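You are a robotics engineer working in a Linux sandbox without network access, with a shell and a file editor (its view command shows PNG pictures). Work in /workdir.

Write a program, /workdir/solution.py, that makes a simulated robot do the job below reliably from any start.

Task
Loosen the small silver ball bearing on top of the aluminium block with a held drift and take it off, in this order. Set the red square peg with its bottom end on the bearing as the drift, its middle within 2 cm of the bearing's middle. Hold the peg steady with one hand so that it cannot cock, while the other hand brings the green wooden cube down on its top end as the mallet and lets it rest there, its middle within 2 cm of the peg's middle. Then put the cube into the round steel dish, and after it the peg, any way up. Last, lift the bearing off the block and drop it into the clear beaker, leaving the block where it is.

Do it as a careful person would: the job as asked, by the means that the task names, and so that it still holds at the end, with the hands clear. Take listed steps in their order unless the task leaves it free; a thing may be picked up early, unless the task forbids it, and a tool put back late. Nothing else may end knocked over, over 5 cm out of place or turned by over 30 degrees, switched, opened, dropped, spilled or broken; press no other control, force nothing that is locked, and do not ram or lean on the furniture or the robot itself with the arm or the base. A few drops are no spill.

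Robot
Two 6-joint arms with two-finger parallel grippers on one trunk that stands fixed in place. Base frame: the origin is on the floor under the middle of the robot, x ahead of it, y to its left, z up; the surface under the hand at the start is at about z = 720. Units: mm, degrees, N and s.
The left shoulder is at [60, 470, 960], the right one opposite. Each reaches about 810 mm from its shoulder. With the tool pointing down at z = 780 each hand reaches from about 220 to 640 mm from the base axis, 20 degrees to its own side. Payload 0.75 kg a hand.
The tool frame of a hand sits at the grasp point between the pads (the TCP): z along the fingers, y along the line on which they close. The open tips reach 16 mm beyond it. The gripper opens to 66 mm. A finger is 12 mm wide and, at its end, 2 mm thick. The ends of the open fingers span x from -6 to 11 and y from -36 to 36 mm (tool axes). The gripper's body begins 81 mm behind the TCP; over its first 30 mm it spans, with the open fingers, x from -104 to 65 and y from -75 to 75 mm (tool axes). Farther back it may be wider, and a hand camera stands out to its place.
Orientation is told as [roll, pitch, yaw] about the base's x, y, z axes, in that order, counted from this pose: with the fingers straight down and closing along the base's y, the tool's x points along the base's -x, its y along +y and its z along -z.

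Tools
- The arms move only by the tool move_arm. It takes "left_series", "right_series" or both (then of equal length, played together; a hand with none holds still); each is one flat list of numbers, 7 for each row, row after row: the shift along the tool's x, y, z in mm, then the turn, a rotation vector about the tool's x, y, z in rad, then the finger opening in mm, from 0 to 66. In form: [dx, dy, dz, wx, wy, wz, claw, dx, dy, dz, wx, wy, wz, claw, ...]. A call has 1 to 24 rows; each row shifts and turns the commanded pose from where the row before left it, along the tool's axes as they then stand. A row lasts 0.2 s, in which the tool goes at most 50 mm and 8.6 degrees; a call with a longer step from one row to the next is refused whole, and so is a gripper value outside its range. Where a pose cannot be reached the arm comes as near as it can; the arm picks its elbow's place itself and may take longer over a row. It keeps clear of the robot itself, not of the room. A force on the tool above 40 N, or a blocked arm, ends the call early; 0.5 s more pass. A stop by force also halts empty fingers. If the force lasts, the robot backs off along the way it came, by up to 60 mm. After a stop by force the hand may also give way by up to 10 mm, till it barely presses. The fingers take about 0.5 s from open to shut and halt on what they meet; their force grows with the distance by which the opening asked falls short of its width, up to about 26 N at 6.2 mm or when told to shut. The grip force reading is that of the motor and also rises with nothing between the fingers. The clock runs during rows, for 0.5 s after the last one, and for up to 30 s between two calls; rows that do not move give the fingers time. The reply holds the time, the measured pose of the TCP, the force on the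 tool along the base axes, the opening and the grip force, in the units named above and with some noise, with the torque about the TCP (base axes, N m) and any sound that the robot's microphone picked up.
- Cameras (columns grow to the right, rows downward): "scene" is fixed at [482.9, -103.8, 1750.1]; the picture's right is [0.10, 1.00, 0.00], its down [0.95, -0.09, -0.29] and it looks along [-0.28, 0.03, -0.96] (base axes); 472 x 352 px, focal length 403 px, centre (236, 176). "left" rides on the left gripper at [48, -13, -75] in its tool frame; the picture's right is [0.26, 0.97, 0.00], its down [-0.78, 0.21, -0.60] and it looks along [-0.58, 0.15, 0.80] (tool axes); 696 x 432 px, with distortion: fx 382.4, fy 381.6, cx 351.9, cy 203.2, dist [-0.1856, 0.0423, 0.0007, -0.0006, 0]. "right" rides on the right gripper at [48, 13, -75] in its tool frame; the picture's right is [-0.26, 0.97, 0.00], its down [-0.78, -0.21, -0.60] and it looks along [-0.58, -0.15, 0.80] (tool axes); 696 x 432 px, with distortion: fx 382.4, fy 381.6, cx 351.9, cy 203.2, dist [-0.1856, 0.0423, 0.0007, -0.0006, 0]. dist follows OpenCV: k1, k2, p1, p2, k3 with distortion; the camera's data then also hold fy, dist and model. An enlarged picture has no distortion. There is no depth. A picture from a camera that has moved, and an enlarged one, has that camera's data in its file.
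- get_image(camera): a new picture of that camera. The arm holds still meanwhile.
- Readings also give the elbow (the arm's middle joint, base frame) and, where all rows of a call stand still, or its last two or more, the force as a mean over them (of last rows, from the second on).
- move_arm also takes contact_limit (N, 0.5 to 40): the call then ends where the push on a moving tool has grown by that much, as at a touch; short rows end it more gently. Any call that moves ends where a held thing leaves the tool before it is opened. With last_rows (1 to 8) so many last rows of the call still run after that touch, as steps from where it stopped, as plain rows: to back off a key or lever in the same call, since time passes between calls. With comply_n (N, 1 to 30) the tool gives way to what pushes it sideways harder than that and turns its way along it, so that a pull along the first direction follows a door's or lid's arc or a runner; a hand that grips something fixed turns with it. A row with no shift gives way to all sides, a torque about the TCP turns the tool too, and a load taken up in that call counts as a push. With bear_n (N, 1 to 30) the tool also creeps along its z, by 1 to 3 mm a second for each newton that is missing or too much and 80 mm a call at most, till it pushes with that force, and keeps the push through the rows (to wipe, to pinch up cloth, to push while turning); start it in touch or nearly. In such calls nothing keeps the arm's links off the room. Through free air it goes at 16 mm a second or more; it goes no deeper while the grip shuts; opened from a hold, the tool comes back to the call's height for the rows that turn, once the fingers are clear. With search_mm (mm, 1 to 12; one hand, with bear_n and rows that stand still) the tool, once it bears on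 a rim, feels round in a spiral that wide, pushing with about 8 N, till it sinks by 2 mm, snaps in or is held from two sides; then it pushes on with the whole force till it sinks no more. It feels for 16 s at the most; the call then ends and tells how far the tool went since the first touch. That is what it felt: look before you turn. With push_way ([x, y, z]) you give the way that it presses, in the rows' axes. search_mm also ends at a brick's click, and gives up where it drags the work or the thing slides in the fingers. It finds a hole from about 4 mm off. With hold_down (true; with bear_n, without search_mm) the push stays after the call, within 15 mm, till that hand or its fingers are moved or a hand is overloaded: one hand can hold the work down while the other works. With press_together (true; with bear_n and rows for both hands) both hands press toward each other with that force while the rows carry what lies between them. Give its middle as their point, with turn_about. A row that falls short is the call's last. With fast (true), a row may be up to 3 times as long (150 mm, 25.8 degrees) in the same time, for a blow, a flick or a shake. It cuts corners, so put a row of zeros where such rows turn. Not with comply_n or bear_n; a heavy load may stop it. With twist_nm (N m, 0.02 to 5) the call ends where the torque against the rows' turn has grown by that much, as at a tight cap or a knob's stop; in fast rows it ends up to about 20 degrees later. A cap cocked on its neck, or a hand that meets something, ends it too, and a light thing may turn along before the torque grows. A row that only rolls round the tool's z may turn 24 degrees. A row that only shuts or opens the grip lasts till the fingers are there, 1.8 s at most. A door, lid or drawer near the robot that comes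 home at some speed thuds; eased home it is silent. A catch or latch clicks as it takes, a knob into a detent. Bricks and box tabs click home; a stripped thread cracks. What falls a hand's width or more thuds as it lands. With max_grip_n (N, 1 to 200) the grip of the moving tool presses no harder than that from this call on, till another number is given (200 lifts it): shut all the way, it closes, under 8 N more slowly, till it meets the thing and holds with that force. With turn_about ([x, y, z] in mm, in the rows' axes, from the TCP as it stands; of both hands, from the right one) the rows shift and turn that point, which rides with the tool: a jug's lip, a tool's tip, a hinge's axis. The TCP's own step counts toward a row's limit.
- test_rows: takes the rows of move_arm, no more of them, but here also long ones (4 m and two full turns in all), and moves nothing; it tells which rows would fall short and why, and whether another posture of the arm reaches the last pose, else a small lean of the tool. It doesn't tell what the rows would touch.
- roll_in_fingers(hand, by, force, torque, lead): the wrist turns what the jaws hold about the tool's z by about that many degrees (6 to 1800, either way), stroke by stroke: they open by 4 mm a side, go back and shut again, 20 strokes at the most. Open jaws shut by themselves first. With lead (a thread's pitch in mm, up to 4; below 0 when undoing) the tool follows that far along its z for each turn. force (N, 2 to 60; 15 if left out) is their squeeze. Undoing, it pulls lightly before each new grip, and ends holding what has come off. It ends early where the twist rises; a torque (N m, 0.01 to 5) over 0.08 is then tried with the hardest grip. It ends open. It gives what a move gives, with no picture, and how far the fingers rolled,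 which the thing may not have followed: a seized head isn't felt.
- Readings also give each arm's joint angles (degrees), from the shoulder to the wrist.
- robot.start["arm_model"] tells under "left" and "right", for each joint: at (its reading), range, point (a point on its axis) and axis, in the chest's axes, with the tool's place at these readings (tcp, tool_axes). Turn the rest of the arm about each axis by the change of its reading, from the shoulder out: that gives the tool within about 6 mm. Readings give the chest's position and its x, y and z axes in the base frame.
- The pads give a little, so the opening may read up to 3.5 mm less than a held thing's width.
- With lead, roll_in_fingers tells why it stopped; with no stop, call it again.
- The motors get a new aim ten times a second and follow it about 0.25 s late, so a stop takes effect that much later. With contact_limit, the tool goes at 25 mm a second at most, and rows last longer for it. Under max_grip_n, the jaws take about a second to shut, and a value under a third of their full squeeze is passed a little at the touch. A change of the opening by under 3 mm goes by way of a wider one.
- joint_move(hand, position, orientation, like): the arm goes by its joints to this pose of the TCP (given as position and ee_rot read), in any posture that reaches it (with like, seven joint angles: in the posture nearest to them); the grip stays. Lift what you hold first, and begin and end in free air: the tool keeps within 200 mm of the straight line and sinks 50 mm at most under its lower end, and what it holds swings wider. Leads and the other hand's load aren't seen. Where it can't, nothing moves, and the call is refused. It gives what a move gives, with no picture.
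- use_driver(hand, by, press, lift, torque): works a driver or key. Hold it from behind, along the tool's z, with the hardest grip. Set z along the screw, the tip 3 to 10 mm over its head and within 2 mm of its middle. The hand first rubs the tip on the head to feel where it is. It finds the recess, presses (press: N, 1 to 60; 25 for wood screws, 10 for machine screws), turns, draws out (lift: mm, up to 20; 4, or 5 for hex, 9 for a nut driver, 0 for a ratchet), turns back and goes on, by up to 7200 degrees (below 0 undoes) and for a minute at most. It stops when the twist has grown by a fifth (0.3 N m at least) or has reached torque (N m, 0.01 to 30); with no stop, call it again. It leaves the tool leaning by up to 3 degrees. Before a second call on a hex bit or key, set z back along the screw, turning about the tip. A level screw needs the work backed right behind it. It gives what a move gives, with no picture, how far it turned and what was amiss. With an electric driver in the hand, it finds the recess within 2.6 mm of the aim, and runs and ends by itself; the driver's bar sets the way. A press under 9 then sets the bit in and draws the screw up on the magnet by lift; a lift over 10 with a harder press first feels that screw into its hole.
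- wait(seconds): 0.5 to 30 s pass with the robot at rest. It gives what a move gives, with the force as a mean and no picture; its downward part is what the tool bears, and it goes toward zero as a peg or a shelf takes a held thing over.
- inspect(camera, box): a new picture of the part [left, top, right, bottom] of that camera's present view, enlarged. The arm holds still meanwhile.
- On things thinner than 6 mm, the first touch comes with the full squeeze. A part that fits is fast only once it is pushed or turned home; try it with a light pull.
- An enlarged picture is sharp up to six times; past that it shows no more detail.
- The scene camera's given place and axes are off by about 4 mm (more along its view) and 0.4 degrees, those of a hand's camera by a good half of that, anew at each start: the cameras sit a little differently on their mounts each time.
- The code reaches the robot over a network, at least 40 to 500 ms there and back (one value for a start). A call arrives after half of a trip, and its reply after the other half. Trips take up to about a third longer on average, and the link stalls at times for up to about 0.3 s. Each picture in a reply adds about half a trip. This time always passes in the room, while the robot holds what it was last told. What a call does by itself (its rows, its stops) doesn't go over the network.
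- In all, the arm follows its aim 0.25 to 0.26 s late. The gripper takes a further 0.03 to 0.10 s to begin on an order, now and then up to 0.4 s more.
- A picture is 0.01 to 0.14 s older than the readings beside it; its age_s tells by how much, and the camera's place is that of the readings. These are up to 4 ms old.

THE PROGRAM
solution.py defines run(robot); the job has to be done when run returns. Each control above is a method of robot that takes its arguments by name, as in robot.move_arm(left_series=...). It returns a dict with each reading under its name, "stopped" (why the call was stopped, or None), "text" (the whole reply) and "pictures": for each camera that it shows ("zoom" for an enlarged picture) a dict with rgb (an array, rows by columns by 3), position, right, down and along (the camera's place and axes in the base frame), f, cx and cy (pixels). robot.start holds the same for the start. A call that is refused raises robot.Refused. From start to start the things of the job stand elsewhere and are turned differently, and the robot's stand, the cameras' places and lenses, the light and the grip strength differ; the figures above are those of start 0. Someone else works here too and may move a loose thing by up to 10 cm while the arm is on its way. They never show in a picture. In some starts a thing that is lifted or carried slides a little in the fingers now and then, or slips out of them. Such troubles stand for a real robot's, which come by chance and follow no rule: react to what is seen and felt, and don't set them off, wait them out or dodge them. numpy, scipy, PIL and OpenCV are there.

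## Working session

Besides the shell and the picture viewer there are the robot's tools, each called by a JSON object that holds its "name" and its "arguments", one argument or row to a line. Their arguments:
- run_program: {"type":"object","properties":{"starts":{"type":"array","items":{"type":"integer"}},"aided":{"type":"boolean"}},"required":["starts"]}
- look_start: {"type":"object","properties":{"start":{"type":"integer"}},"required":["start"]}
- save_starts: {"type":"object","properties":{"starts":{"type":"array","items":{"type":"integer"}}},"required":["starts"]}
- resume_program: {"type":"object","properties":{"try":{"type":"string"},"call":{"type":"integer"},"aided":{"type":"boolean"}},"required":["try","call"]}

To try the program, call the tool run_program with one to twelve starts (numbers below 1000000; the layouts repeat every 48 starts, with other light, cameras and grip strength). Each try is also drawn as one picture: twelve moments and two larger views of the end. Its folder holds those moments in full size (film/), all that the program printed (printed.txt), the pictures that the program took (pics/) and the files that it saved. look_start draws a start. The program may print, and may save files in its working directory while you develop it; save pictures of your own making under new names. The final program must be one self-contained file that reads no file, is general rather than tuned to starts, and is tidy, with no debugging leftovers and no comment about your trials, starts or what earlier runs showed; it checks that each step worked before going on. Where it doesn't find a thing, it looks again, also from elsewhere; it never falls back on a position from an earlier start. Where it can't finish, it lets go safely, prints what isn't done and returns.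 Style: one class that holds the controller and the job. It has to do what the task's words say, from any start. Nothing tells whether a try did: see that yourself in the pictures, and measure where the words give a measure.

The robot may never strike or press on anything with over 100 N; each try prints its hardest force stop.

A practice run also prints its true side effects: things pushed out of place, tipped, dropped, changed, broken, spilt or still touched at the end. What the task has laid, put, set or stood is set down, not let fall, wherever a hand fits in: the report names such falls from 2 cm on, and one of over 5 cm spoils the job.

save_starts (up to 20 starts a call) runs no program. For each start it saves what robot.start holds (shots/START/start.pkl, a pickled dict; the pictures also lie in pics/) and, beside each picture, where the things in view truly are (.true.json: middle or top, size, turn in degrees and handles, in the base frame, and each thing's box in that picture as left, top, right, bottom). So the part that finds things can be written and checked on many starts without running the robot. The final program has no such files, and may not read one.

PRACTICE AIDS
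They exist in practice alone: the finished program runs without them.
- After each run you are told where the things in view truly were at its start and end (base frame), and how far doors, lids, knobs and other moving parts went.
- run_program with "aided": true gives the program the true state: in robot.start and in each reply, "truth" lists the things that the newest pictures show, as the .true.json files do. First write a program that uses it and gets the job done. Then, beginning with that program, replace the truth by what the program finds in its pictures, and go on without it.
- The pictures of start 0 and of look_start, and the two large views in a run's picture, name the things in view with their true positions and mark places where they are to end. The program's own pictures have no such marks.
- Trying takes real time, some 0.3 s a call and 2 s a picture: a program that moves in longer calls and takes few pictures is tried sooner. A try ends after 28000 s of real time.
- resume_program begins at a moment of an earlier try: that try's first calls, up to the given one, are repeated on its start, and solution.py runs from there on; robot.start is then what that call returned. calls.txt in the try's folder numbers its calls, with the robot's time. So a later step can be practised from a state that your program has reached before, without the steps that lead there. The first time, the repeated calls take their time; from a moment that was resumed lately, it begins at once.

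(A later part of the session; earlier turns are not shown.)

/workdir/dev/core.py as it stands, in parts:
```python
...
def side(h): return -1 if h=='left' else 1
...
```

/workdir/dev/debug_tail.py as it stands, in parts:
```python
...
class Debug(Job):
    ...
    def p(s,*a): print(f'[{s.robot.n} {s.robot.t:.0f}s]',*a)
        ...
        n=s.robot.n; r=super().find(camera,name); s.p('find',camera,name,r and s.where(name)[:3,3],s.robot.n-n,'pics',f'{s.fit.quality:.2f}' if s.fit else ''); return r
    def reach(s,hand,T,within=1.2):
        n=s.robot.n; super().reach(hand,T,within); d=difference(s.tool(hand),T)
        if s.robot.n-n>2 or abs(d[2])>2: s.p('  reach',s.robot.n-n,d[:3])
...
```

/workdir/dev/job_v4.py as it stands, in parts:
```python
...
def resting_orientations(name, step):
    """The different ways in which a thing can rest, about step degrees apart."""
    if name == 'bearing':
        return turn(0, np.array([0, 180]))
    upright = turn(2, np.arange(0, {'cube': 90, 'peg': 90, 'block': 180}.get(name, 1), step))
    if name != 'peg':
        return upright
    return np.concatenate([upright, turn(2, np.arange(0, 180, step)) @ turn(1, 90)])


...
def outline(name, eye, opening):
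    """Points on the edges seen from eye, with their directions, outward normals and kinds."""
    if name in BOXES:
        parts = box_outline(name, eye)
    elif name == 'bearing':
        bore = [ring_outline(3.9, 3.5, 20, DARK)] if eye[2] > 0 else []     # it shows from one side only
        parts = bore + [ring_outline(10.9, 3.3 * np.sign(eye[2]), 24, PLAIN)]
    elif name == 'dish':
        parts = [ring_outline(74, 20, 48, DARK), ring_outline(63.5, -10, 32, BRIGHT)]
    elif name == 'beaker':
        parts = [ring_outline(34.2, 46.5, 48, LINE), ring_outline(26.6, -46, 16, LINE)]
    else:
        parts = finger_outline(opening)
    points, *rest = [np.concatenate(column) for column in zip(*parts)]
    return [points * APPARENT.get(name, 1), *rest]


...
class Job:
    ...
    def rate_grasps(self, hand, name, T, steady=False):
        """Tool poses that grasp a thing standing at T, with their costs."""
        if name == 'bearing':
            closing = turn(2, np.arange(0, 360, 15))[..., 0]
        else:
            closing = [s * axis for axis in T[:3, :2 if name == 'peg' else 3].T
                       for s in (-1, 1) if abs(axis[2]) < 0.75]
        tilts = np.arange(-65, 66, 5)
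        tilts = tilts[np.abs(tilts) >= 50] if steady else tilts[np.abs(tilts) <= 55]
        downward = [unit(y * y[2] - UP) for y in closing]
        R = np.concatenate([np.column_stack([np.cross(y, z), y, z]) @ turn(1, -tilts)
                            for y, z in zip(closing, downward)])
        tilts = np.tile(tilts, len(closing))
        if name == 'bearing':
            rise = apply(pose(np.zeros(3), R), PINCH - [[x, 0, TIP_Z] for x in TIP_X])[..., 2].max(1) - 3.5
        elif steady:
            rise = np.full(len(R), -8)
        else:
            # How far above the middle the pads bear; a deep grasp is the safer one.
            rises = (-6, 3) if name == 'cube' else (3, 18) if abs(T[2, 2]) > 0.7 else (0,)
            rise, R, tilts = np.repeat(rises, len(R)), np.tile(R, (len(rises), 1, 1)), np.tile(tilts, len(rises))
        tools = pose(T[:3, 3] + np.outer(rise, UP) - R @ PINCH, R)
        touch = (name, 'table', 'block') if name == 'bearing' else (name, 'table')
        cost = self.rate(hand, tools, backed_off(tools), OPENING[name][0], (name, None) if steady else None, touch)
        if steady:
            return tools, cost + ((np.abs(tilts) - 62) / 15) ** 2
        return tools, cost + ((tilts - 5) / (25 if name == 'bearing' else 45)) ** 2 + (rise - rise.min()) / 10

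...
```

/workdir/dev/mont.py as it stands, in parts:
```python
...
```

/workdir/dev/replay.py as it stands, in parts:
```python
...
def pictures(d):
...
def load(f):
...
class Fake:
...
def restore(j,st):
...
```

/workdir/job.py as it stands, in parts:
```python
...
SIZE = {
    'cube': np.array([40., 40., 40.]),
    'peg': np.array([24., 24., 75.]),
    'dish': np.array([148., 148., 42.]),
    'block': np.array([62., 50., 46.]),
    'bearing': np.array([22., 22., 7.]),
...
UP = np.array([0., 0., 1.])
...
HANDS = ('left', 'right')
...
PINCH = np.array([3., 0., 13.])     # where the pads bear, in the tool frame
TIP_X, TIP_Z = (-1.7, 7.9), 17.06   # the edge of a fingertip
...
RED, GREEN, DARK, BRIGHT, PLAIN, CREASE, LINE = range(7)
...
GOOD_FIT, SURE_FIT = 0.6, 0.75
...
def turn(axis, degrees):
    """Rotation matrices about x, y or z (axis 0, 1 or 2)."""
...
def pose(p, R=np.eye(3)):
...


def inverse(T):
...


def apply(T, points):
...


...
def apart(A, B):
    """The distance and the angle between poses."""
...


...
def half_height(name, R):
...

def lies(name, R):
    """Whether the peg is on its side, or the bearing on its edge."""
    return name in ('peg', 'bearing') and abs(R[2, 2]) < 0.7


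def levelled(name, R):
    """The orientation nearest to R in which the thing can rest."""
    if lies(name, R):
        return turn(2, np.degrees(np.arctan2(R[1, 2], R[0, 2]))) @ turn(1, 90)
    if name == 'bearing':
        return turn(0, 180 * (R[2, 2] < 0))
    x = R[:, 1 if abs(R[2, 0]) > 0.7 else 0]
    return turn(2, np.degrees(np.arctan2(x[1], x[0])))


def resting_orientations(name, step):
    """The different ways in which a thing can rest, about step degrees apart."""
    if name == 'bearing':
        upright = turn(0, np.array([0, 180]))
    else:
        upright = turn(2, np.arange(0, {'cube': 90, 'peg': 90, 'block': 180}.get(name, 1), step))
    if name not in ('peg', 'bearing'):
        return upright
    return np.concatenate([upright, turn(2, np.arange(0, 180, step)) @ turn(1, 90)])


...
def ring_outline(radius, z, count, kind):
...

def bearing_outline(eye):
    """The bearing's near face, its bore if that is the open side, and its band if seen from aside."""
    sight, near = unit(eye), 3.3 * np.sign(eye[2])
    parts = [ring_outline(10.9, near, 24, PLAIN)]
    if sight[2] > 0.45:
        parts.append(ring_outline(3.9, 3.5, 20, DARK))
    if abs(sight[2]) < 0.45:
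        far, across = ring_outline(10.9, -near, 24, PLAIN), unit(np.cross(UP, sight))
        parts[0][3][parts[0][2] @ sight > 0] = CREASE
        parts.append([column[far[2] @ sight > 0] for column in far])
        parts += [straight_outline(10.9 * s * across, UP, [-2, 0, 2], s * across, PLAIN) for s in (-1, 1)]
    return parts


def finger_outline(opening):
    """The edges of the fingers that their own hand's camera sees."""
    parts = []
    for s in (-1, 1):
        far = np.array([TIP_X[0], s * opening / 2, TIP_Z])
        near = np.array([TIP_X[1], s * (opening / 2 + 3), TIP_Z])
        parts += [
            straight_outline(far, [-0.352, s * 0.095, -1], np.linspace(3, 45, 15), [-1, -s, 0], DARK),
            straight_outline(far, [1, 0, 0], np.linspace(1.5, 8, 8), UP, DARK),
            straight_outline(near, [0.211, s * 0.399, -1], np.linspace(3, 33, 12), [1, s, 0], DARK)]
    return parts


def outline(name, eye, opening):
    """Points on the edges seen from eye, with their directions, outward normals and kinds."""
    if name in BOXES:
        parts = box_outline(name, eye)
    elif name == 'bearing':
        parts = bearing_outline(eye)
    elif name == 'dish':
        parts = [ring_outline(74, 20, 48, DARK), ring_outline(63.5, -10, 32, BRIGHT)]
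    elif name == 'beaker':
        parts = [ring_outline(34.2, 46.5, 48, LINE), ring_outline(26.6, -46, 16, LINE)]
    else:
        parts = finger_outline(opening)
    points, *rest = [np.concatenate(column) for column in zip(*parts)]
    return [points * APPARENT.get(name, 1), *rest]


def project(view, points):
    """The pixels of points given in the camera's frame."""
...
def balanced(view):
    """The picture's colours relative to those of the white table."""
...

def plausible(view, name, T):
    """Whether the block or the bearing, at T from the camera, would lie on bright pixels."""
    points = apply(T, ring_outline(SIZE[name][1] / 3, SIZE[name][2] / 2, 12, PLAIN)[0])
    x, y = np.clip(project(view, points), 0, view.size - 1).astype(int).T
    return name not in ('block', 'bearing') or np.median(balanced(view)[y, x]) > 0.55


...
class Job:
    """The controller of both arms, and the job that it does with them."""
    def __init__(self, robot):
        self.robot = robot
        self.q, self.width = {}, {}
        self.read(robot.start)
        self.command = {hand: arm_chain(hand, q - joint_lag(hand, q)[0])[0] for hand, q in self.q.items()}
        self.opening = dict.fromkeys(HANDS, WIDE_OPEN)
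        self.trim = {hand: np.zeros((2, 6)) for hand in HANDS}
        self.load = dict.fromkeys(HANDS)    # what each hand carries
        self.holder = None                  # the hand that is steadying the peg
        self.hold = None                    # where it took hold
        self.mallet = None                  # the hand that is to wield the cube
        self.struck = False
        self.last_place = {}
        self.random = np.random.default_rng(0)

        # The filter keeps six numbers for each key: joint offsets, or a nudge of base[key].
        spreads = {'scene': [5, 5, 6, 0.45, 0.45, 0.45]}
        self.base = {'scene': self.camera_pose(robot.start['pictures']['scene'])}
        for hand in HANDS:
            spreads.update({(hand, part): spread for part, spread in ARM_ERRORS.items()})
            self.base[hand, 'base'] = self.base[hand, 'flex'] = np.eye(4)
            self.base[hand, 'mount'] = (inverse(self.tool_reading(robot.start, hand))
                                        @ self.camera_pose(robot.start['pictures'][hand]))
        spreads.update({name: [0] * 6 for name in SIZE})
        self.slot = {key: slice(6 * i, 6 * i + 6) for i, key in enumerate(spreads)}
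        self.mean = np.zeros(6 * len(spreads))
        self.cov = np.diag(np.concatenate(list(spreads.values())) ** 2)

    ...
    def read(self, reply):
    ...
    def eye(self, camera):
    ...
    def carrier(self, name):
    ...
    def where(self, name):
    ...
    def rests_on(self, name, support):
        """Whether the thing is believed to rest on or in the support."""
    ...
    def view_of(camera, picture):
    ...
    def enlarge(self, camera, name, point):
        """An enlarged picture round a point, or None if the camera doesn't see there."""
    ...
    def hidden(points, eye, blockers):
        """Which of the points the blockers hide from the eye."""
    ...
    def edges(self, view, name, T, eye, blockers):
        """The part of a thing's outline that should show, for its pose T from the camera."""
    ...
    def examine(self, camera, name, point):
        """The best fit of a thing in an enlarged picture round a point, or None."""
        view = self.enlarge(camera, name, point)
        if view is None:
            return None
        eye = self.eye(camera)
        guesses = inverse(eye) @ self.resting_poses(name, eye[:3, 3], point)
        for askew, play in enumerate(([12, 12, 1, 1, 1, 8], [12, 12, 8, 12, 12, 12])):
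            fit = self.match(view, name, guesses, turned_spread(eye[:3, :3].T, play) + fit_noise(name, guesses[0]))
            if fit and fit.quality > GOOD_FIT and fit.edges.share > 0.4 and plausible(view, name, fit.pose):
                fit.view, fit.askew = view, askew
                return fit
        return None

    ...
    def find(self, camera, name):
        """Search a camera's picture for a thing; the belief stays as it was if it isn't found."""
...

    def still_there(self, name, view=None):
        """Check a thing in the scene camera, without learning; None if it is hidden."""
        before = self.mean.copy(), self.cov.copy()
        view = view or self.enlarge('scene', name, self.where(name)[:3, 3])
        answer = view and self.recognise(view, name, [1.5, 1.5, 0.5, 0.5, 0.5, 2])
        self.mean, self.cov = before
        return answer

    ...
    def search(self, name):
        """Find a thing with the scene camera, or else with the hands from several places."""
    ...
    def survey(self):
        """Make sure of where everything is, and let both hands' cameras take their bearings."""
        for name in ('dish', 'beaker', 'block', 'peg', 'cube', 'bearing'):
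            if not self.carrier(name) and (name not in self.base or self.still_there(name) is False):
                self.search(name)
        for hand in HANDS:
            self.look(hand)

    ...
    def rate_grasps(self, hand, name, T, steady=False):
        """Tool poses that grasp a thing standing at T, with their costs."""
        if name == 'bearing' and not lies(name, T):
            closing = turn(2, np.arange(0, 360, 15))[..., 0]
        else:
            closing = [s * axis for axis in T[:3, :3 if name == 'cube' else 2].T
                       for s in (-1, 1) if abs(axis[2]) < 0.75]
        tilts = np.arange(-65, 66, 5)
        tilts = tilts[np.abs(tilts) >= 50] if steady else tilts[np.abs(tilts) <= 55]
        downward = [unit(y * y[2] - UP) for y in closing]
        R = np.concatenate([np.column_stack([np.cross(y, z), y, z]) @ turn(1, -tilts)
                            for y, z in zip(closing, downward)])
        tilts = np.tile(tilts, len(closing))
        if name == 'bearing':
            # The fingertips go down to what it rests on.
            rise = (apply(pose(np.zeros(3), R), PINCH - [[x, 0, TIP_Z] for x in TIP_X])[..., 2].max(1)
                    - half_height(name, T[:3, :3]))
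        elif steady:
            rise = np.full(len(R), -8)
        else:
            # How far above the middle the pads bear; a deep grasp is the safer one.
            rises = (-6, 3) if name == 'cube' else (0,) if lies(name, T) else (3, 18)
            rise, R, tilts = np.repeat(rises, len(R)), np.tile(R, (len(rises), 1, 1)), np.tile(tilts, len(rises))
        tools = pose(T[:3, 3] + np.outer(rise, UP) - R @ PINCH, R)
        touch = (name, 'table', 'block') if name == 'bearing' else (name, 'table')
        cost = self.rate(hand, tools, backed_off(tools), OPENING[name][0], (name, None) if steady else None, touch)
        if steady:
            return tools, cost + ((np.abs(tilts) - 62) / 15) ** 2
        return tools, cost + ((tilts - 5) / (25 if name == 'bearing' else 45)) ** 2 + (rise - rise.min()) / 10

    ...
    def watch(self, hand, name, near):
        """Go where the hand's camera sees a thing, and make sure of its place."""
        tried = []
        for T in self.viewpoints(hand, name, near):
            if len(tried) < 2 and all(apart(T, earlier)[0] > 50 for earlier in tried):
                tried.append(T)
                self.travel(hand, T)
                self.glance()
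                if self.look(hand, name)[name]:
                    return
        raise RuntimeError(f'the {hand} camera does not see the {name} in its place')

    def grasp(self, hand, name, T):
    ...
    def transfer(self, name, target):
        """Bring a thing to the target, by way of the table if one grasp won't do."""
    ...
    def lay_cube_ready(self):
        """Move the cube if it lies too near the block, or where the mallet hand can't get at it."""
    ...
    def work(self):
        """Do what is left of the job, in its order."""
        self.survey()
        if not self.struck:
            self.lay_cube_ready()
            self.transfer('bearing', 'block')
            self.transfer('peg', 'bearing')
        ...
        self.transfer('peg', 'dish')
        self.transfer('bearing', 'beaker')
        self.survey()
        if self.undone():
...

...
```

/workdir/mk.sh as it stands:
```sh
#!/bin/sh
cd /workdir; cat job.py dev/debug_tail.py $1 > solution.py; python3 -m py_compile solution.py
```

```bash
cd /workdir; cp job.py dev/job_v5edge.py; python3 - <<'E'
s=open('job.py').read()
def rep(a,b):
    global s
    assert s.count(a)==1,(a,s.count(a))
    s=s.replace(a,b)
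rep('''def lies(name, R):
    """Whether the peg is on its side, or the bearing on its edge."""
    return name in ('peg', 'bearing') and abs(R[2, 2]) < 0.7
''','''def lies(name, R):
    """Whether this is the peg on its side."""
    return name == 'peg' and abs(R[2, 2]) < 0.7
''')
rep('''        upright = turn(0, np.array([0, 180]))
    else:
        upright = turn(2, np.arange(0, {'cube': 90, 'peg': 90, 'block': 180}.get(name, 1), step))
    if name not in ('peg', 'bearing'):
''','''        return turn(0, np.array([0, 180]))
    upright = turn(2, np.arange(0, {'cube': 90, 'peg': 90, 'block': 180}.get(name, 1), step))
    if name != 'peg':
''')
a=s.index('def bearing_outline'); b=s.index('def finger_outline'); s=s[:a]+s[b:]
rep('''        parts = bearing_outline(eye)
''','''        bore = [ring_outline(3.9, 3.5, 20, DARK)] if eye[2] > 0 else []     # it shows from one side only
        parts = bore + [ring_outline(10.9, 3.3 * np.sign(eye[2]), 24, PLAIN)]
''')
rep("if name == 'bearing' and not lies(name, T):","if name == 'bearing':")
rep('''            rise = (apply(pose(np.zeros(3), R), PINCH - [[x, 0, TIP_Z] for x in TIP_X])[..., 2].max(1)
                    - half_height(name, T[:3, :3]))
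''','''            rise = apply(pose(np.zeros(3), R), PINCH - [[x, 0, TIP_Z] for x in TIP_X])[..., 2].max(1) - 3.5
''')
open('job.py','w').write(s)
E
diff dev/job_v4.py job.py | head -120; ls runs; cat runs/016_start99/printed.txt | tail -50
```

```text
60c60
< GOOD_FIT = 0.6
---
> GOOD_FIT, SURE_FIT = 0.6, 0.75
130a131,135
> def lies(name, R):
>     """Whether this is the peg on its side."""
>     return name == 'peg' and abs(R[2, 2]) < 0.7
> 
> 
132c137,139
<     """The orientation nearest to R in which the thing lies flat."""
---
>     """The orientation nearest to R in which the thing can rest."""
>     if lies(name, R):
>         return turn(2, np.degrees(np.arctan2(R[1, 2], R[0, 2]))) @ turn(1, 90)
135,136d141
<     if name == 'peg' and abs(R[2, 2]) < 0.7:
<         return turn(2, np.degrees(np.arctan2(R[1, 2], R[0, 2]))) @ turn(1, 90)
788c793
<         tiles = [(np.array([x, y]), 'table') for x in range(210, 751, 60) for y in range(-510, 511, 60)]
---
>         tiles = [(np.array([x, y]), 'table') for x in range(210, 691, 60) for y in range(-450, 451, 60)]
793c798
<             if not in_picture(view, T[:3, 3]):
---
>             if not in_picture(view, T[:3, 3]) or (eye[:3, :3] @ unit(T[:3, 3]))[2] > -0.55:
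821c826
<         """Look closely for a thing round a point, and take up its pose if it is there."""
---
>         """The best fit of a thing in an enlarged picture round a point, or None."""
824c829
<             return False
---
>             return None
826,827c831,832
<         for play in ([12, 12, 1, 1, 1, 8], [12, 12, 8, 12, 12, 12]):
<             guesses = inverse(eye) @ self.resting_poses(name, eye[:3, 3], point)
---
>         guesses = inverse(eye) @ self.resting_poses(name, eye[:3, 3], point)
>         for askew, play in enumerate(([12, 12, 1, 1, 1, 8], [12, 12, 8, 12, 12, 12])):
830,832c835,841
<                 break
<         else:
<             return False
---
>                 fit.view, fit.askew = view, askew
>                 return fit
>         return None
> 
>     def adopt(self, name, fit):
>         """Take up the pose that a search has found."""
>         eye = self.eye(fit.view.camera)
834c843
<         if play[3] > 1 and name in ('cube', 'peg'):
---
>         if fit.askew and name in ('cube', 'peg'):
838,842c847,850
<             centre = poses[apart(poses, T)[1].argmin(), :3, 3]
<             self.restart(name, pose(centre, levelled(name, T[:3, :3])), [10, 10, 0.5, 0.3, 0.3, 10])
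<         if not self.recognise(view, name):
<             del self.base[name]
<         return name in self.base
---
>             R = levelled(name, T[:3, :3])
>             centre = poses[np.abs(half_height(name, poses[:, :3, :3]) - half_height(name, R)).argmin(), :3, 3]
>             self.restart(name, pose(centre, R), [10, 10, 0.5, 0.3, 0.3, 10])
>         return self.recognise(fit.view, name)
851,856c859,872
<         if name == 'bearing':
<             likely += [np.append(self.where(support)[:2, 3], self.surface(support) + 3.5)
<                        for support in self.supports(name)]
<         if not (any(self.examine(camera, name, place) for place in likely)
<                 or any(self.examine(camera, name, place)
<                        for place in self.sightings(self.photograph(camera), name))):
---
> 
>         def places():
>             yield from likely
>             if name == 'bearing':
>                 for support in self.supports(name):
>                     yield np.append(self.where(support)[:2, 3], self.surface(support) + 3.5)
>             yield from self.sightings(self.photograph(camera), name)
> 
>         fits = []
>         for fit in filter(None, (self.examine(camera, name, place) for place in places())):
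>             fits.append(fit)
>             if fit.quality > SURE_FIT:
>                 break
>         if not fits or not self.adopt(name, max(fits, key=lambda fit: fit.quality)):
860c876
<         if name == 'peg' and abs(T[2, 2]) < 0.7 and likely and T[:3, 2] @ (T[:3, 3] - likely[0]) < 0:
---
>         if name == 'peg' and lies(name, T) and likely and T[:3, 2] @ (T[:3, 3] - likely[0]) < 0:
986c1002
<             closing = [s * axis for axis in T[:3, :2 if name == 'peg' else 3].T
---
>             closing = [s * axis for axis in T[:3, :3 if name == 'cube' else 2].T
994a1011
>             # The fingertips go down to what it rests on.
1000c1017
<             rises = (-6, 3) if name == 'cube' else (3, 18) if abs(T[2, 2]) > 0.7 else (0,)
---
>             rises = (-6, 3) if name == 'cube' else (0,) if lies(name, T) else (3, 18)
004_start0
005_start0
006_start0
006_start1
006_start2
007_start0
008_start1
008_start16
008_start2
008_start33
008_start7
009_start3
009_start4
009_start5
010_start100
010_start101
010_start96
010_start97
010_start98
010_start99
011_start102
011_start104
011_start106
011_start109
011_start112
011_start115
011_start119
011_start123
011_start127
011_start131
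011_start136
011_start141
012_start97
013_start100
013_start97
013_start98
013_start99
014_start98
015_start100
015_start105
015_start107
015_start129
015_start97
015_start99
016_start103
016_start107
016_start128
016_start131
016_start140
016_start49
016_start59
016_start99
           ~~~~~~~~~~~~~~~^^^^^^^^^^^^^^^^^^^^^^^^^^^^^^^^^^^^^^^^^^^^^^^^^^^^^^^^^^^^^^^^^^^^^^^^^^^^^
  File "solution.py", line 1567, in photograph
    v=super().photograph(camera,box); v.n=s.robot.n; v.canvas=v.rgb.copy(); s.view=v
  File "solution.py", line 601, in photograph
    picture = self.robot.inspect(camera=camera, box=box)['pictures']['zoom']
              ~~~~~~~~~~~~~~~~~~^^^^^^^^^^^^^^^^^^^^^^^^
  File "solution.py", line 1556, in g
    if s.n>LIMIT: raise KeyboardInterrupt('call limit')
                  ^^^^^^^^^^^^^^^^^^^^^^^^^^^^^^^^^^^^^
KeyboardInterrupt: call limit
Traceback (most recent call last):
  File "solution.py", line 1608, in run
    try: j.run()
         ~~~~~^^
  File "solution.py", line 1529, in run
    self.work()
    ~~~~~~~~~^^
  File "solution.py", line 1484, in work
    self.survey()
    ~~~~~~~~~~~^^
  File "solution.py", line 903, in survey
    self.search(name)
    ~~~~~~~~~~~^^^^^^
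  File "solution.py", line 893, in search
    found = self.find(hand, name)
  File "solution.py", line 1592, in find
    n=s.robot.n; r=super().find(camera,name); s.p('find',camera,name,r and s.where(name)[:3,3],s.robot.n-n,'pics',f'{s.fit.quality:.2f}' if s.fit else ''); return r
                   ~~~~~~~~~~~~^^^^^^^^^^^^^
  File "solution.py", line 854, in find
    if not (any(self.examine(camera, name, place) for place in likely)
            ~~~^^^^^^^^^^^^^^^^^^^^^^^^^^^^^^^^^^^^^^^^^^^^^^^^^^^^^^^
  File "solution.py", line 854, in <genexpr>
    if not (any(self.examine(camera, name, place) for place in likely)
                ~~~~~~~~~~~~^^^^^^^^^^^^^^^^^^^^^
  File "solution.py", line 822, in examine
    view = self.enlarge(camera, name, point)
  File "solution.py", line 623, in enlarge
    return self.photograph(camera, np.concatenate([middle - half, middle + half]).astype(int).tolist())
           ~~~~~~~~~~~~~~~^^^^^^^^^^^^^^^^^^^^^^^^^^^^^^^^^^^^^^^^^^^^^^^^^^^^^^^^^^^^^^^^^^^^^^^^^^^^^
  File "solution.py", line 1567, in photograph
    v=super().photograph(camera,box); v.n=s.robot.n; v.canvas=v.rgb.copy(); s.view=v
  File "solution.py", line 601, in photograph
    picture = self.robot.inspect(camera=camera, box=box)['pictures']['zoom']
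              ~~~~~~~~~~~~~~~~~~^^^^^^^^^^^^^^^^^^^^^^^^
  File "solution.py", line 1556, in g
    if s.n>LIMIT: raise KeyboardInterrupt('call limit')
                  ^^^^^^^^^^^^^^^^^^^^^^^^^^^^^^^^^^^^^
KeyboardInterrupt: call limit

cpu 177 offsets [ 0.8 -0.3 -0.1 -1.4 -1.1 -1.3] [-0.4  0.1  0.   2.1 -0.2  0.1]
```

```bash
cd /workdir; export OMP_NUM_THREADS=1 OPENBLAS_NUM_THREADS=1; cat > dev/tbeak.py <<'E'
from replay import *
ims=[]
for d in sys.argv[1:]:
    j=Job(Fake(d)); P=pictures(d); first=None; last=None; hand=None
    for n,st,f in P:
        if 'beaker' not in st['base']: continue
        restore(j,st)
        pic=load(f); view=j.view_of(st['camera'],pic)
        if st['camera']=='scene' and view.focal[0]>900:
            c=project(view,apply(inverse(j.eye('scene')),j.where('beaker')[None,:3,3]-[0,0,43])[0])
            if np.all(np.abs(c-view.size/2)<view.size/2.6):
                r=int(42*view.focal[0]/1050)
                M=np.array([[100/r,0,100-c[0]*100/r],[0,100/r,100-c[1]*100/r]])
                im=cv2.warpAffine(view.rgb,M,(200,200),flags=cv2.INTER_CUBIC)
                if 'bearing' in st['base'] and j.rests_on('bearing','beaker') or n>150: last=last if last is not None else im
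                elif first is None: first=im
    z=np.zeros((200,200,3),np.uint8)
    ims.append(np.vstack([z if first is None else first,z if last is None else last]))
ims+=[ims[0]*0]*(-len(ims)%7)
cv2.imwrite('dev/m.png',np.vstack([np.hstack(ims[i:i+7]) for i in range(0,len(ims),7)])[...,::-1])
E
cd /workdir; python3 dev/tbeak.py runs/014_start98 runs/015_start{100,105,129,97} runs/016_start{103,107,128,131,140,59,99}
```

```text
(no output)
```

View /workdir/dev/m.png

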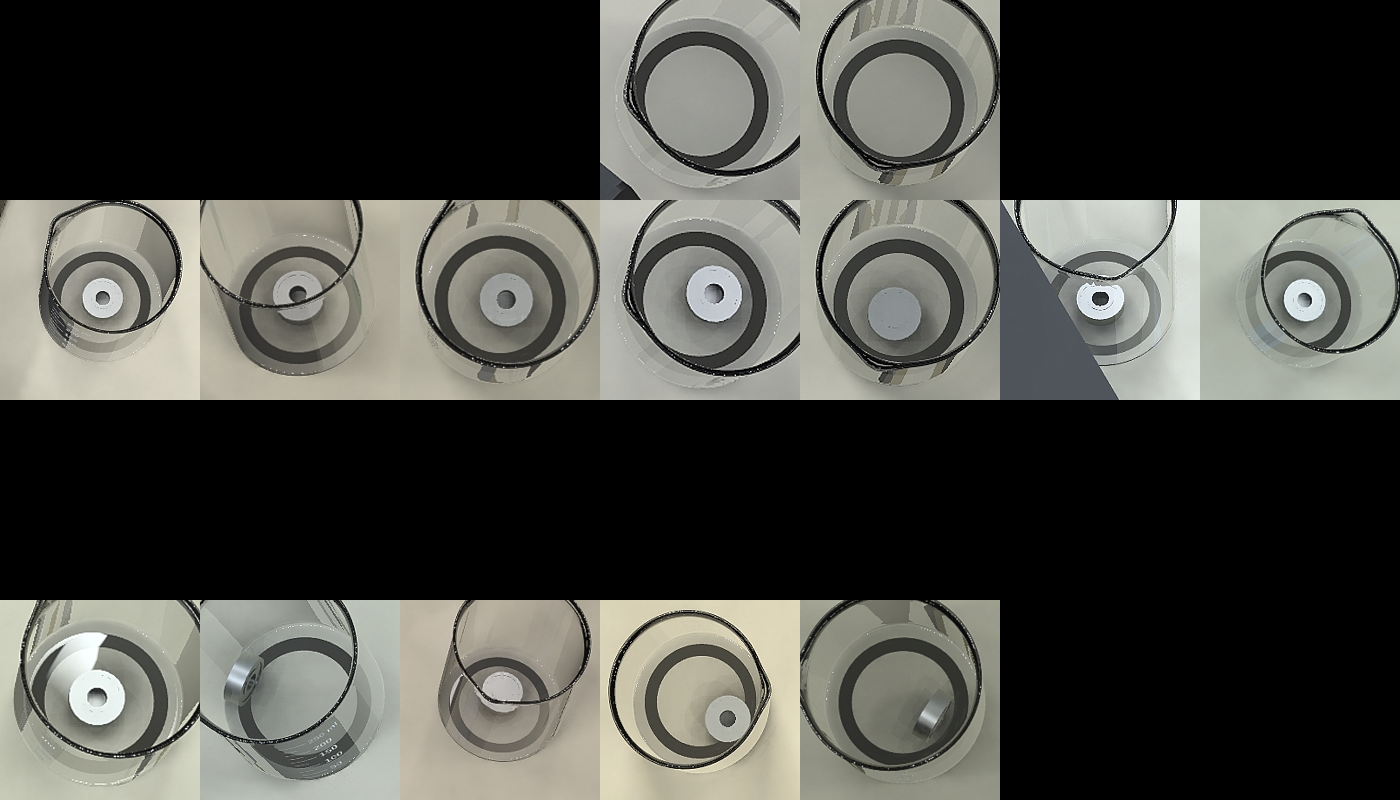

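```bash
cd /workdir; head -40 runs/016_start49/printed.txt | cut -c1-220; cat dev/tstart.py dev/tfind.py
```

```text
[5 6s] find scene dish [ 318.9 -138.6  741. ] 2 pics 0.81
[7 6s] find scene beaker [358.5  36.8 767.5] 2 pics 0.87
[9 6s] find scene block [213.4 -99.2 743. ] 2 pics 0.62
[11 6s] find scene peg [538.5 164.6 757.5] 2 pics 0.85
[13 6s] find scene cube [ 581.  -282.8  740. ] 2 pics 0.83
[19 6s] find scene bearing [490.3  -7.3 723.5] 6 pics 0.86
[20 6s] look l  | fing 0.75/1, cube 0.77/4, peg 0.83/4, beak! 0.50/2 |  pe[9 3 0] be[ 20 -10 -45] cu[9 6 0] 
[21 6s] look r  | fing 0.94/2, cube 0.84/2, peg 0.89/2, beak! 0.51/1 |  pe[8 1 1] be[ 20 -13 -45] cu[8 2 0] 
[21 6s] GRASP right bearing [489.1 -15.5 738.8] tilt 25 q [ 42.  58.  61.  20.  42. -48.]
[25 35s] look r bearing | fing 0.92/0, bear! 0.10/2, peg 0.88/3, bear! 0.13/7 |  pe[6 1 1] be[ 19 -13 -45] cu[7 2 0] 
[28 39s] look r bearing | fing 0.92/0, bear! 0.17/12, peg 0.89/1, bear! 0.18/13 |  pe[6 1 1] be[ 19 -13 -45] cu[7 2 0] 
Setback: the right camera does not see the bearing in its place.
[38 49s] look l  | fing 0.73/0, cube 0.78/2, peg 0.84/1, beak! 0.46/3 |  pe[7 1 1] be[ 19 -13 -45] cu[8 1 0] 
[39 49s] look r  | fing 0.93/0, cube 0.83/1, peg 0.89/1, beak! 0.57/1 |  pe[7 1 1] be[ 19 -13 -45] cu[7 1 0] 
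[39 49s] GRASP right bearing [488.  -16.  738.8] tilt 25 q [ 43.  58.  62.  20.  41. -47.]
[43 63s] look r bearing | fing 0.92/0, bear! 0.12/10, peg 0.86/1, bear! 0.14/14 |  pe[7 1 1] be[ 19 -13 -45] cu[7 1 0] 
[46 67s] look r bearing | fing 0.90/0, bear! 0.27/36, peg 0.89/0, bear! 0.30/28 |  pe[7 1 1] be[ 19 -13 -45] cu[7 1 0] 
Setback: the right camera does not see the bearing in its place.
[56 76s] look l  | fing 0.72/0, cube 0.78/2, peg 0.84/1, beak! 0.45/3 |  pe[7 1 1] be[ 19 -13 -45] cu[7 1 0] 
[57 76s] look r  | fing 0.93/0, cube 0.85/1, peg 0.89/1, beak! 0.58/1 |  pe[7 1 1] be[ 19 -13 -45] cu[7 1 0] 
[57 76s] GRASP right bearing [488.1 -16.  738.8] tilt 25 q [ 43.  58.  62.  20.  40. -48.]
[61 89s] look r bearing | fing 0.93/0, bear! 0.16/12, peg 0.84/0, bear! 0.15/22 |  pe[7 1 1] be[ 19 -13 -45] cu[7 1 0] 
[64 93s] look r bearing | fing 0.93/0, bear! 0.16/7, peg 0.88/1, bear! 0.19/13 |  pe[7 1 1] be[ 19 -13 -45] cu[8 1 0] 
Setback: the right camera does not see the bearing in its place.
[74 103s] look l  | fing 0.71/0, cube 0.78/2, peg 0.85/1, beak! 0.44/3 |  pe[7 1 1] be[ 19 -13 -45] cu[8 1 0] 
[75 103s] look r  | fing 0.93/0, cube 0.83/1, peg 0.89/1, beak! 0.57/1 |  pe[7 1 1] be[ 19 -13 -45] cu[8 1 0] 
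[75 103s] GRASP right bearing [488.2 -16.  738.8] tilt 25 q [ 43.  58.  62.  20.  40. -47.]
[79 116s] look r bearing | fing 0.93/0, bear! 0.15/12, peg 0.87/1, bear! 0.13/12 |  pe[7 1 1] be[ 19 -13 -45] cu[8 1 0] 
[82 120s] look r bearing | fing 0.92/0, bear! 0.17/15, peg 0.88/0, bear! 0.15/11 |  pe[7 1 1] be[ 19 -13 -45] cu[8 1 0] 
Setback: the right camera does not see the bearing in its place.
[92 129s] look l  | fing 0.71/0, cube 0.78/1, peg 0.85/1, beak! 0.45/3 |  pe[7 2 1] be[ 19 -13 -45] cu[8 1 0] 
[93 129s] look r  | fing 0.93/0, cube 0.83/1, peg 0.89/1, beak! 0.57/1 |  pe[7 2 1] be[ 19 -13 -45] cu[8 0 0] 
[93 129s] GRASP right bearing [488.3 -16.  738.8] tilt 25 q [ 43.  58.  62.  20.  41. -47.]
[97 142s] look r bearing | fing 0.93/0, bear! 0.12/19, peg 0.87/0, bear! 0.21/28 |  pe[7 2 1] be[ 19 -13 -45] cu[8 0 0] 
[100 146s] look r bearing | fing 0.92/0, bear! 0.15/16, peg 0.88/0, bear! 0.40/35 |  pe[7 2 1] be[ 19 -13 -45] cu[8 0 0] 
Setback: the right camera does not see the bearing in its place.
[110 156s] look l  | fing 0.71/0, cube 0.79/2, peg 0.85/0, beak! 0.45/4 |  pe[7 2 1] be[ 19 -13 -45] cu[8 0 0] 
[111 156s] look r  | fing 0.93/0, cube 0.85/1, peg 0.88/1, beak! 0.58/1 |  pe[7 2 1] be[ 19 -13 -45] cu[8 0 0] 
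[111 156s] GRASP right bearing [488.3 -16.1 738.8] tilt 25 q [ 43.  58.  62.  20.  40. -47.]
[115 168s] look r bearing | fing 0.93/0, bear! 0.14/15, peg 0.86/0, bear! 0.12/6 |  pe[7 2 1] be[ 19 -13 -45] cu[8 0 0] 
from tplan import *
for k in range(60):
    j=make(k); o=[]
    tr=truth(k); b=tr['block'][:2,3]
    for h in HANDS:
        g=arm_joints(h,lookout(h)); path=np.linspace(j.q[h],g,30)
        c=j.clearance(h,path,66); p=j.tool(h)[:3,3]
        # tower as it truly stands
        cen,rad=map(lambda a:np.concatenate(a,-2) if a[0].ndim>1 else np.concatenate(a),zip(j.arm_spheres(h,path),j.tip_spheres(h,path,66,None)))
        lo=np.array([b[0]+40-210,b[1]+862-95,720]); hi=np.array([b[0]+40+210,b[1]+862+95,1070])
        o.append(f"{h[0]} {p} min {c.min():.0f} tower {(box_distance(cen,lo,hi)-rad).min():.0f} z {j.tool(h,path)[:,2,3].min():.0f}")
        j.q[h]=g
    print(k,*o)
import sys,glob,pickle,time; sys.path[:0]=['/workdir','/workdir/dev']
import numpy as np, cv2, job
from job import *
from fit0 import truth
from mont import mont
np.set_printoptions(precision=1,suppress=True,linewidth=200)
class Fake:
    def __init__(s,L):
        s.L=L; s.start=dict(L[1]['reply']); s.start['pictures']={**L[2]['reply']['pictures'],**L[8]['reply']['pictures'],**L[9]['reply']['pictures']}; s.n=0
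    def get_image(s,camera): return {'pictures':s.start['pictures']}
    def inspect(s,camera,box):
        s.n+=1; p=s.start['pictures'][camera]; m=(np.array(box[:2])+box[2:])/2
        for e in s.L[3:8]:
            z=e['reply']['pictures']['zoom']; c=(np.array([236,176])-[z['cx'],z['cy']])/z['f']*p['f']+[p['cx'],p['cy']]
            if np.abs(c-m).max()<14: return e['reply']
        k=472/(box[2]-box[0]); z=dict(p,f=p['f']*k,cx=(p['cx']-box[0])*k,cy=(p['cy']-box[1])*k,rgb=cv2.resize(p['rgb'][box[1]:box[3],box[0]:box[2]],(472,352),interpolation=cv2.INTER_CUBIC))
        return {'pictures':{'zoom':z}}
def draw(view,fit):
    im=view.rgb.copy()
    if fit:
        for p in fit.edges.pixels: cv2.circle(im,(int(p[0]*16),int(p[1]*16)),20,(0,255,255),-1,cv2.LINE_AA,4)
    return im
class Dbg(Job):
    def match(s,view,name,g,spread):
        f=super().match(view,name,g,spread); s.fits.append((name,round(f.quality,2) if f else None)); s.ims.append(draw(view,f)); return f
if __name__=='__main__':
  fs=sorted(glob.glob('/workdir/runs/01[01]_start*/log.pkl'))
  for f in fs[int(sys.argv[1]):int(sys.argv[2])]:
    s=int(f.split('start')[1].split('/')[0]); tr=truth(s); r=Fake(pickle.load(open(f,'rb'))); j=Dbg(r); j.ims=[]; o=f'{s} '; t0=time.time()
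    for n in ('dish','beaker','block','peg','cube','bearing'):
        j.fits=[]; ok=j.find('scene',n)
        o+=f'| {n[:4]} '+(str((j.where(n)[:3,3]-tr[n][:3,3]).round(0).astype(int)) if ok else 'NO')+' '+','.join(str(q) for _,q in j.fits)
    print(o,f'{time.time()-t0:.0f}s',flush=True)
  mont(j.ims[:20],'/workdir/dev/m.png',5,330,246)
```

```bash
cd /workdir; python3 - <<'E'
s=open('job.py').read()
def rep(a,b):
    global s
    assert s.count(a)==1,(a,s.count(a))
    s=s.replace(a,b)
rep('''        self.last_place = {}
''','''        self.last_place = {}
        self.mirages = {name: [] for name in SIZE}  # where each thing only seemed to be
        self.suspects = set()               # the things that are to be searched for anew
        self.empty_beaker = None            # a picture of it from before the drop
''')
rep('''            if fit and fit.quality > GOOD_FIT and fit.edges.share > 0.4 and plausible(view, name, fit.pose):
                fit.view, fit.askew = view, askew
                return fit
''','''            if fit and fit.edges.share > 0.4 and plausible(view, name, fit.pose):
                fit.view, fit.askew = view, askew
                fit.quality -= 0.12 * any(apart(eye @ fit.pose, T)[0] < 30 for T in self.mirages[name])
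                if fit.quality > GOOD_FIT:
                    return fit
''')
rep('''    def still_there(self, name, view=None):
        """Check a thing in the scene camera, without learning; None if it is hidden."""
''','''    def suspect(self, name):
        """Have the next survey search for a thing anew, and rather elsewhere."""
        self.mirages[name].append(self.where(name))
        self.suspects.add(name)

    def beaker_floor(self):
        return self.enlarge('scene', 'beaker', self.where('beaker')[:3, 3] - 40 * UP)

    def beaker_filled(self):
        """Whether the beaker's floor looks otherwise than it did while it was empty."""
        floor = np.concatenate([ring_outline(radius, -40, 4 * radius, PLAIN)[0] for radius in range(3, 31, 3)])
        floor = apply(inverse(self.eye('scene')) @ self.where('beaker'), floor)
        empty, now = (colours(view, floor, 3) for view in (self.empty_beaker, self.beaker_floor()))
        return bool(np.mean(np.abs(now - empty).max(1) > 0.08) > 0.04)

    def still_there(self, name, view=None):
        """Check a thing in the scene camera, without learning; None if it is hidden."""
        if self.empty_beaker and self.rests_on(name, 'beaker'):
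            return self.beaker_filled()     # the bearing may have landed any way up
''')
rep('''def plausible(view, name, T):
    """Whether the block or the bearing, at T from the camera, would lie on bright pixels."""
    points = apply(T, ring_outline(SIZE[name][1] / 3, SIZE[name][2] / 2, 12, PLAIN)[0])
    x, y = np.clip(project(view, points), 0, view.size - 1).astype(int).T
    return name not in ('block', 'bearing') or np.median(balanced(view)[y, x]) > 0.55
''','''def colours(view, points, blur):
    """The balanced colours at points given in the camera's frame."""
    x, y = np.clip(project(view, points), 0, view.size - 1).astype(int).T
    return cv2.GaussianBlur(balanced(view), (0, 0), blur)[y, x]


def plausible(view, name, T):
    """Whether the block or the bearing, at T from the camera, would lie on bright pixels."""
    points = apply(T, ring_outline(SIZE[name][1] / 3, SIZE[name][2] / 2, 12, PLAIN)[0])
    return name not in ('block', 'bearing') or np.median(colours(view, points, 1)) > 0.55
''')
rep('''            if not self.carrier(name) and (name not in self.base or self.still_there(name) is False):
                self.search(name)
        for hand in HANDS:
''','''            if name not in self.base or name in self.suspects or self.still_there(name) is False:
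                self.search(name)
                self.suspects.discard(name)
        for hand in HANDS:
''')
rep('''        raise RuntimeError(f'the {hand} camera does not see the {name} in its place')
''','''        self.suspect(name)
        raise RuntimeError(f'the {hand} camera does not see the {name} in its place')
''')
rep('''        self.survey()
        if not self.struck:
            self.lay_cube_ready()
''','''        self.survey()
        if not self.struck:
            if not self.rests_on('bearing', 'block') and not self.mirages['block']:
                self.suspect('block')
                self.suspects.add('bearing')
                self.survey()
            self.lay_cube_ready()
''')
rep('''        self.transfer('bearing', 'beaker')
''','''        if not self.rests_on('bearing', 'beaker'):
            self.empty_beaker = self.beaker_floor()
            self.transfer('bearing', 'beaker')
''')
open('job.py','w').write(s)
E
grep -n "self.survey()" job.py
```

```text
1530:        self.survey()
1535:                self.survey()
1545:        self.survey()
```

```bash
cd /workdir; python3 - <<'E'
s=open('dev/debug_tail.py').read()
s=s.replace('''    def reach(s,hand''','''    def share(s,a,b):
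        floor = np.concatenate([ring_outline(radius, -40, 4 * radius, PLAIN)[0] for radius in range(3, 31, 3)])
        floor = apply(inverse(s.eye('scene')) @ s.where('beaker'), floor)
        d=np.abs(colours(a,floor,3)-colours(b,floor,3)).max(1); return f'{np.mean(d>.08):.3f} med {np.median(d):.3f}'
    def beaker_floor(s):
        v=super().beaker_floor()
        if getattr(s,'ctl',None) is not None: s.p('beaker change',s.share(v,s.ctl))
        s.ctl=v; return v
    def survey(s):
        super().survey()
        if getattr(s,'ctl',None) is None: s.beaker_floor()
    def examine(s,camera,name,point):
        f=super().examine(camera,name,point); s.ex.append(round(float(f.quality),2) if f else 0); return f
    def reach(s,hand''')
s=s.replace("n=s.robot.n; r=super().find(camera,name); s.p('find',camera,name,r and s.where(name)[:3,3],s.robot.n-n,'pics',f'{s.fit.quality:.2f}' if s.fit else '')","s.ex=[]; r=super().find(camera,name); s.p('find',camera,name,r and s.where(name)[:3,3],s.ex)")
open('dev/debug_tail.py','w').write(s)
E
./mk.sh; cp job.py dev/job_v6.py; cat > dev/summ.sh <<'E'
#!/bin/sh
# short digest of tries
for d in "$@"; do echo "== $d $(grep -c . $d/printed.txt) lines; last: $(grep -o '^\[[0-9]* [0-9]*s\]' $d/printed.txt | tail -1)"; grep -E 'Setback|STOP|Traceback|Error|Not done|job is done|beaker change|not clear|glance' $d/printed.txt | cut -c1-170 | tr '\n' ';'; echo; done
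E
chmod +x dev/summ.sh; cat dev/tplan.py | head -70
```

```text
import sys,pickle,time; sys.path[:0]=['/workdir','/workdir/dev']
import numpy as np
from job import *
from fit0 import truth
np.set_printoptions(precision=0,suppress=True,linewidth=200)
class R:
    Refused=KeyError
    def __init__(s,st): s.start=st
    def wait(s,seconds): return None
class Sim(Job):
    def read(s,r):
        if r: super().read(r)
    def swing(s,h,q): s.q[h]=q
    def follow(s,h,path,pace,start=None):
        s.q[h]=path[-1].copy(); s.len+=np.linalg.norm(np.diff(s.tool(h,path)[:,:3,3],axis=0),axis=1).sum(); s.n+=1
        s.minq=np.minimum(s.minq,[path[:,2].min(),path[:,4].min()]); return np.zeros(6)
    def lower(s,h,T): s.q[h]=s.solve(h,T)
    def set_fingers(s,h,o):
        s.opening[h]=o[-1]; s.width[h]=o[-1]
        if o[-1]==0: s.width[h]=SIZE[s.cur][0]-1
    def look(s,h,aim=None): return dict.fromkeys(SIZE,True)
    def glance(s): pass
    def steady_peg(s): pass
    def still_there(s,*a): return True
    def survey(s): pass
    def desc(s,h,touch):
        T=s.tool(h); t=np.degrees(np.arctan2(-T[2,0],-T[2,2])); q=s.q[h]
        return f"{h[0]}{t:.0f}/{s.clearance(h,q[None],*s.burden(h),touch=touch)[0]:.0f}/{strain(q):.1f}"
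    def grasp(s,h,name,T):
        s.cur=name; super().grasp(h,name,T); s.width[h],w=s.roomy_opening(h,name,T),s.width[h]
        s.out.append(name[:2]+':'+s.desc(h,(name,'table')+(('block',) if name=='bearing' else ()))); s.width[h]=w
    def detach(s,h,target):
        s.out.append('>'+target[:3]+':'+s.desc(h,(target,'block','table') if target not in WALL else ('table',))+(f' d{815-s.where("bearing")[2,3]:.0f}' if target=='beaker' else '')); super().detach(h,target)
def make(k,edit=None):
    j=Sim(R(pickle.load(open(f'/workdir/shots/{k}/start.pkl','rb')))); j.out=[]; j.len=0; j.n=0; j.minq=np.array([99,99])
    tr=truth(k)
    if edit: edit(tr)
    for n,T in tr.items(): j.restart(n,T,[1]*6)
    return j
if __name__=='__main__':
  for k in eval(sys.argv[1]):
    j=make(k); t0=time.time()
    import io,contextlib; b=io.StringIO()
    with contextlib.redirect_stdout(b): j.run()
    e=b.getvalue().replace('The job is done.','').replace('\n',' ')
    print(k,' '.join(j.out),f'{j.len/1000:.1f}m {j.n} {time.time()-t0:.0f}s',j.minq,e,flush=True)
```

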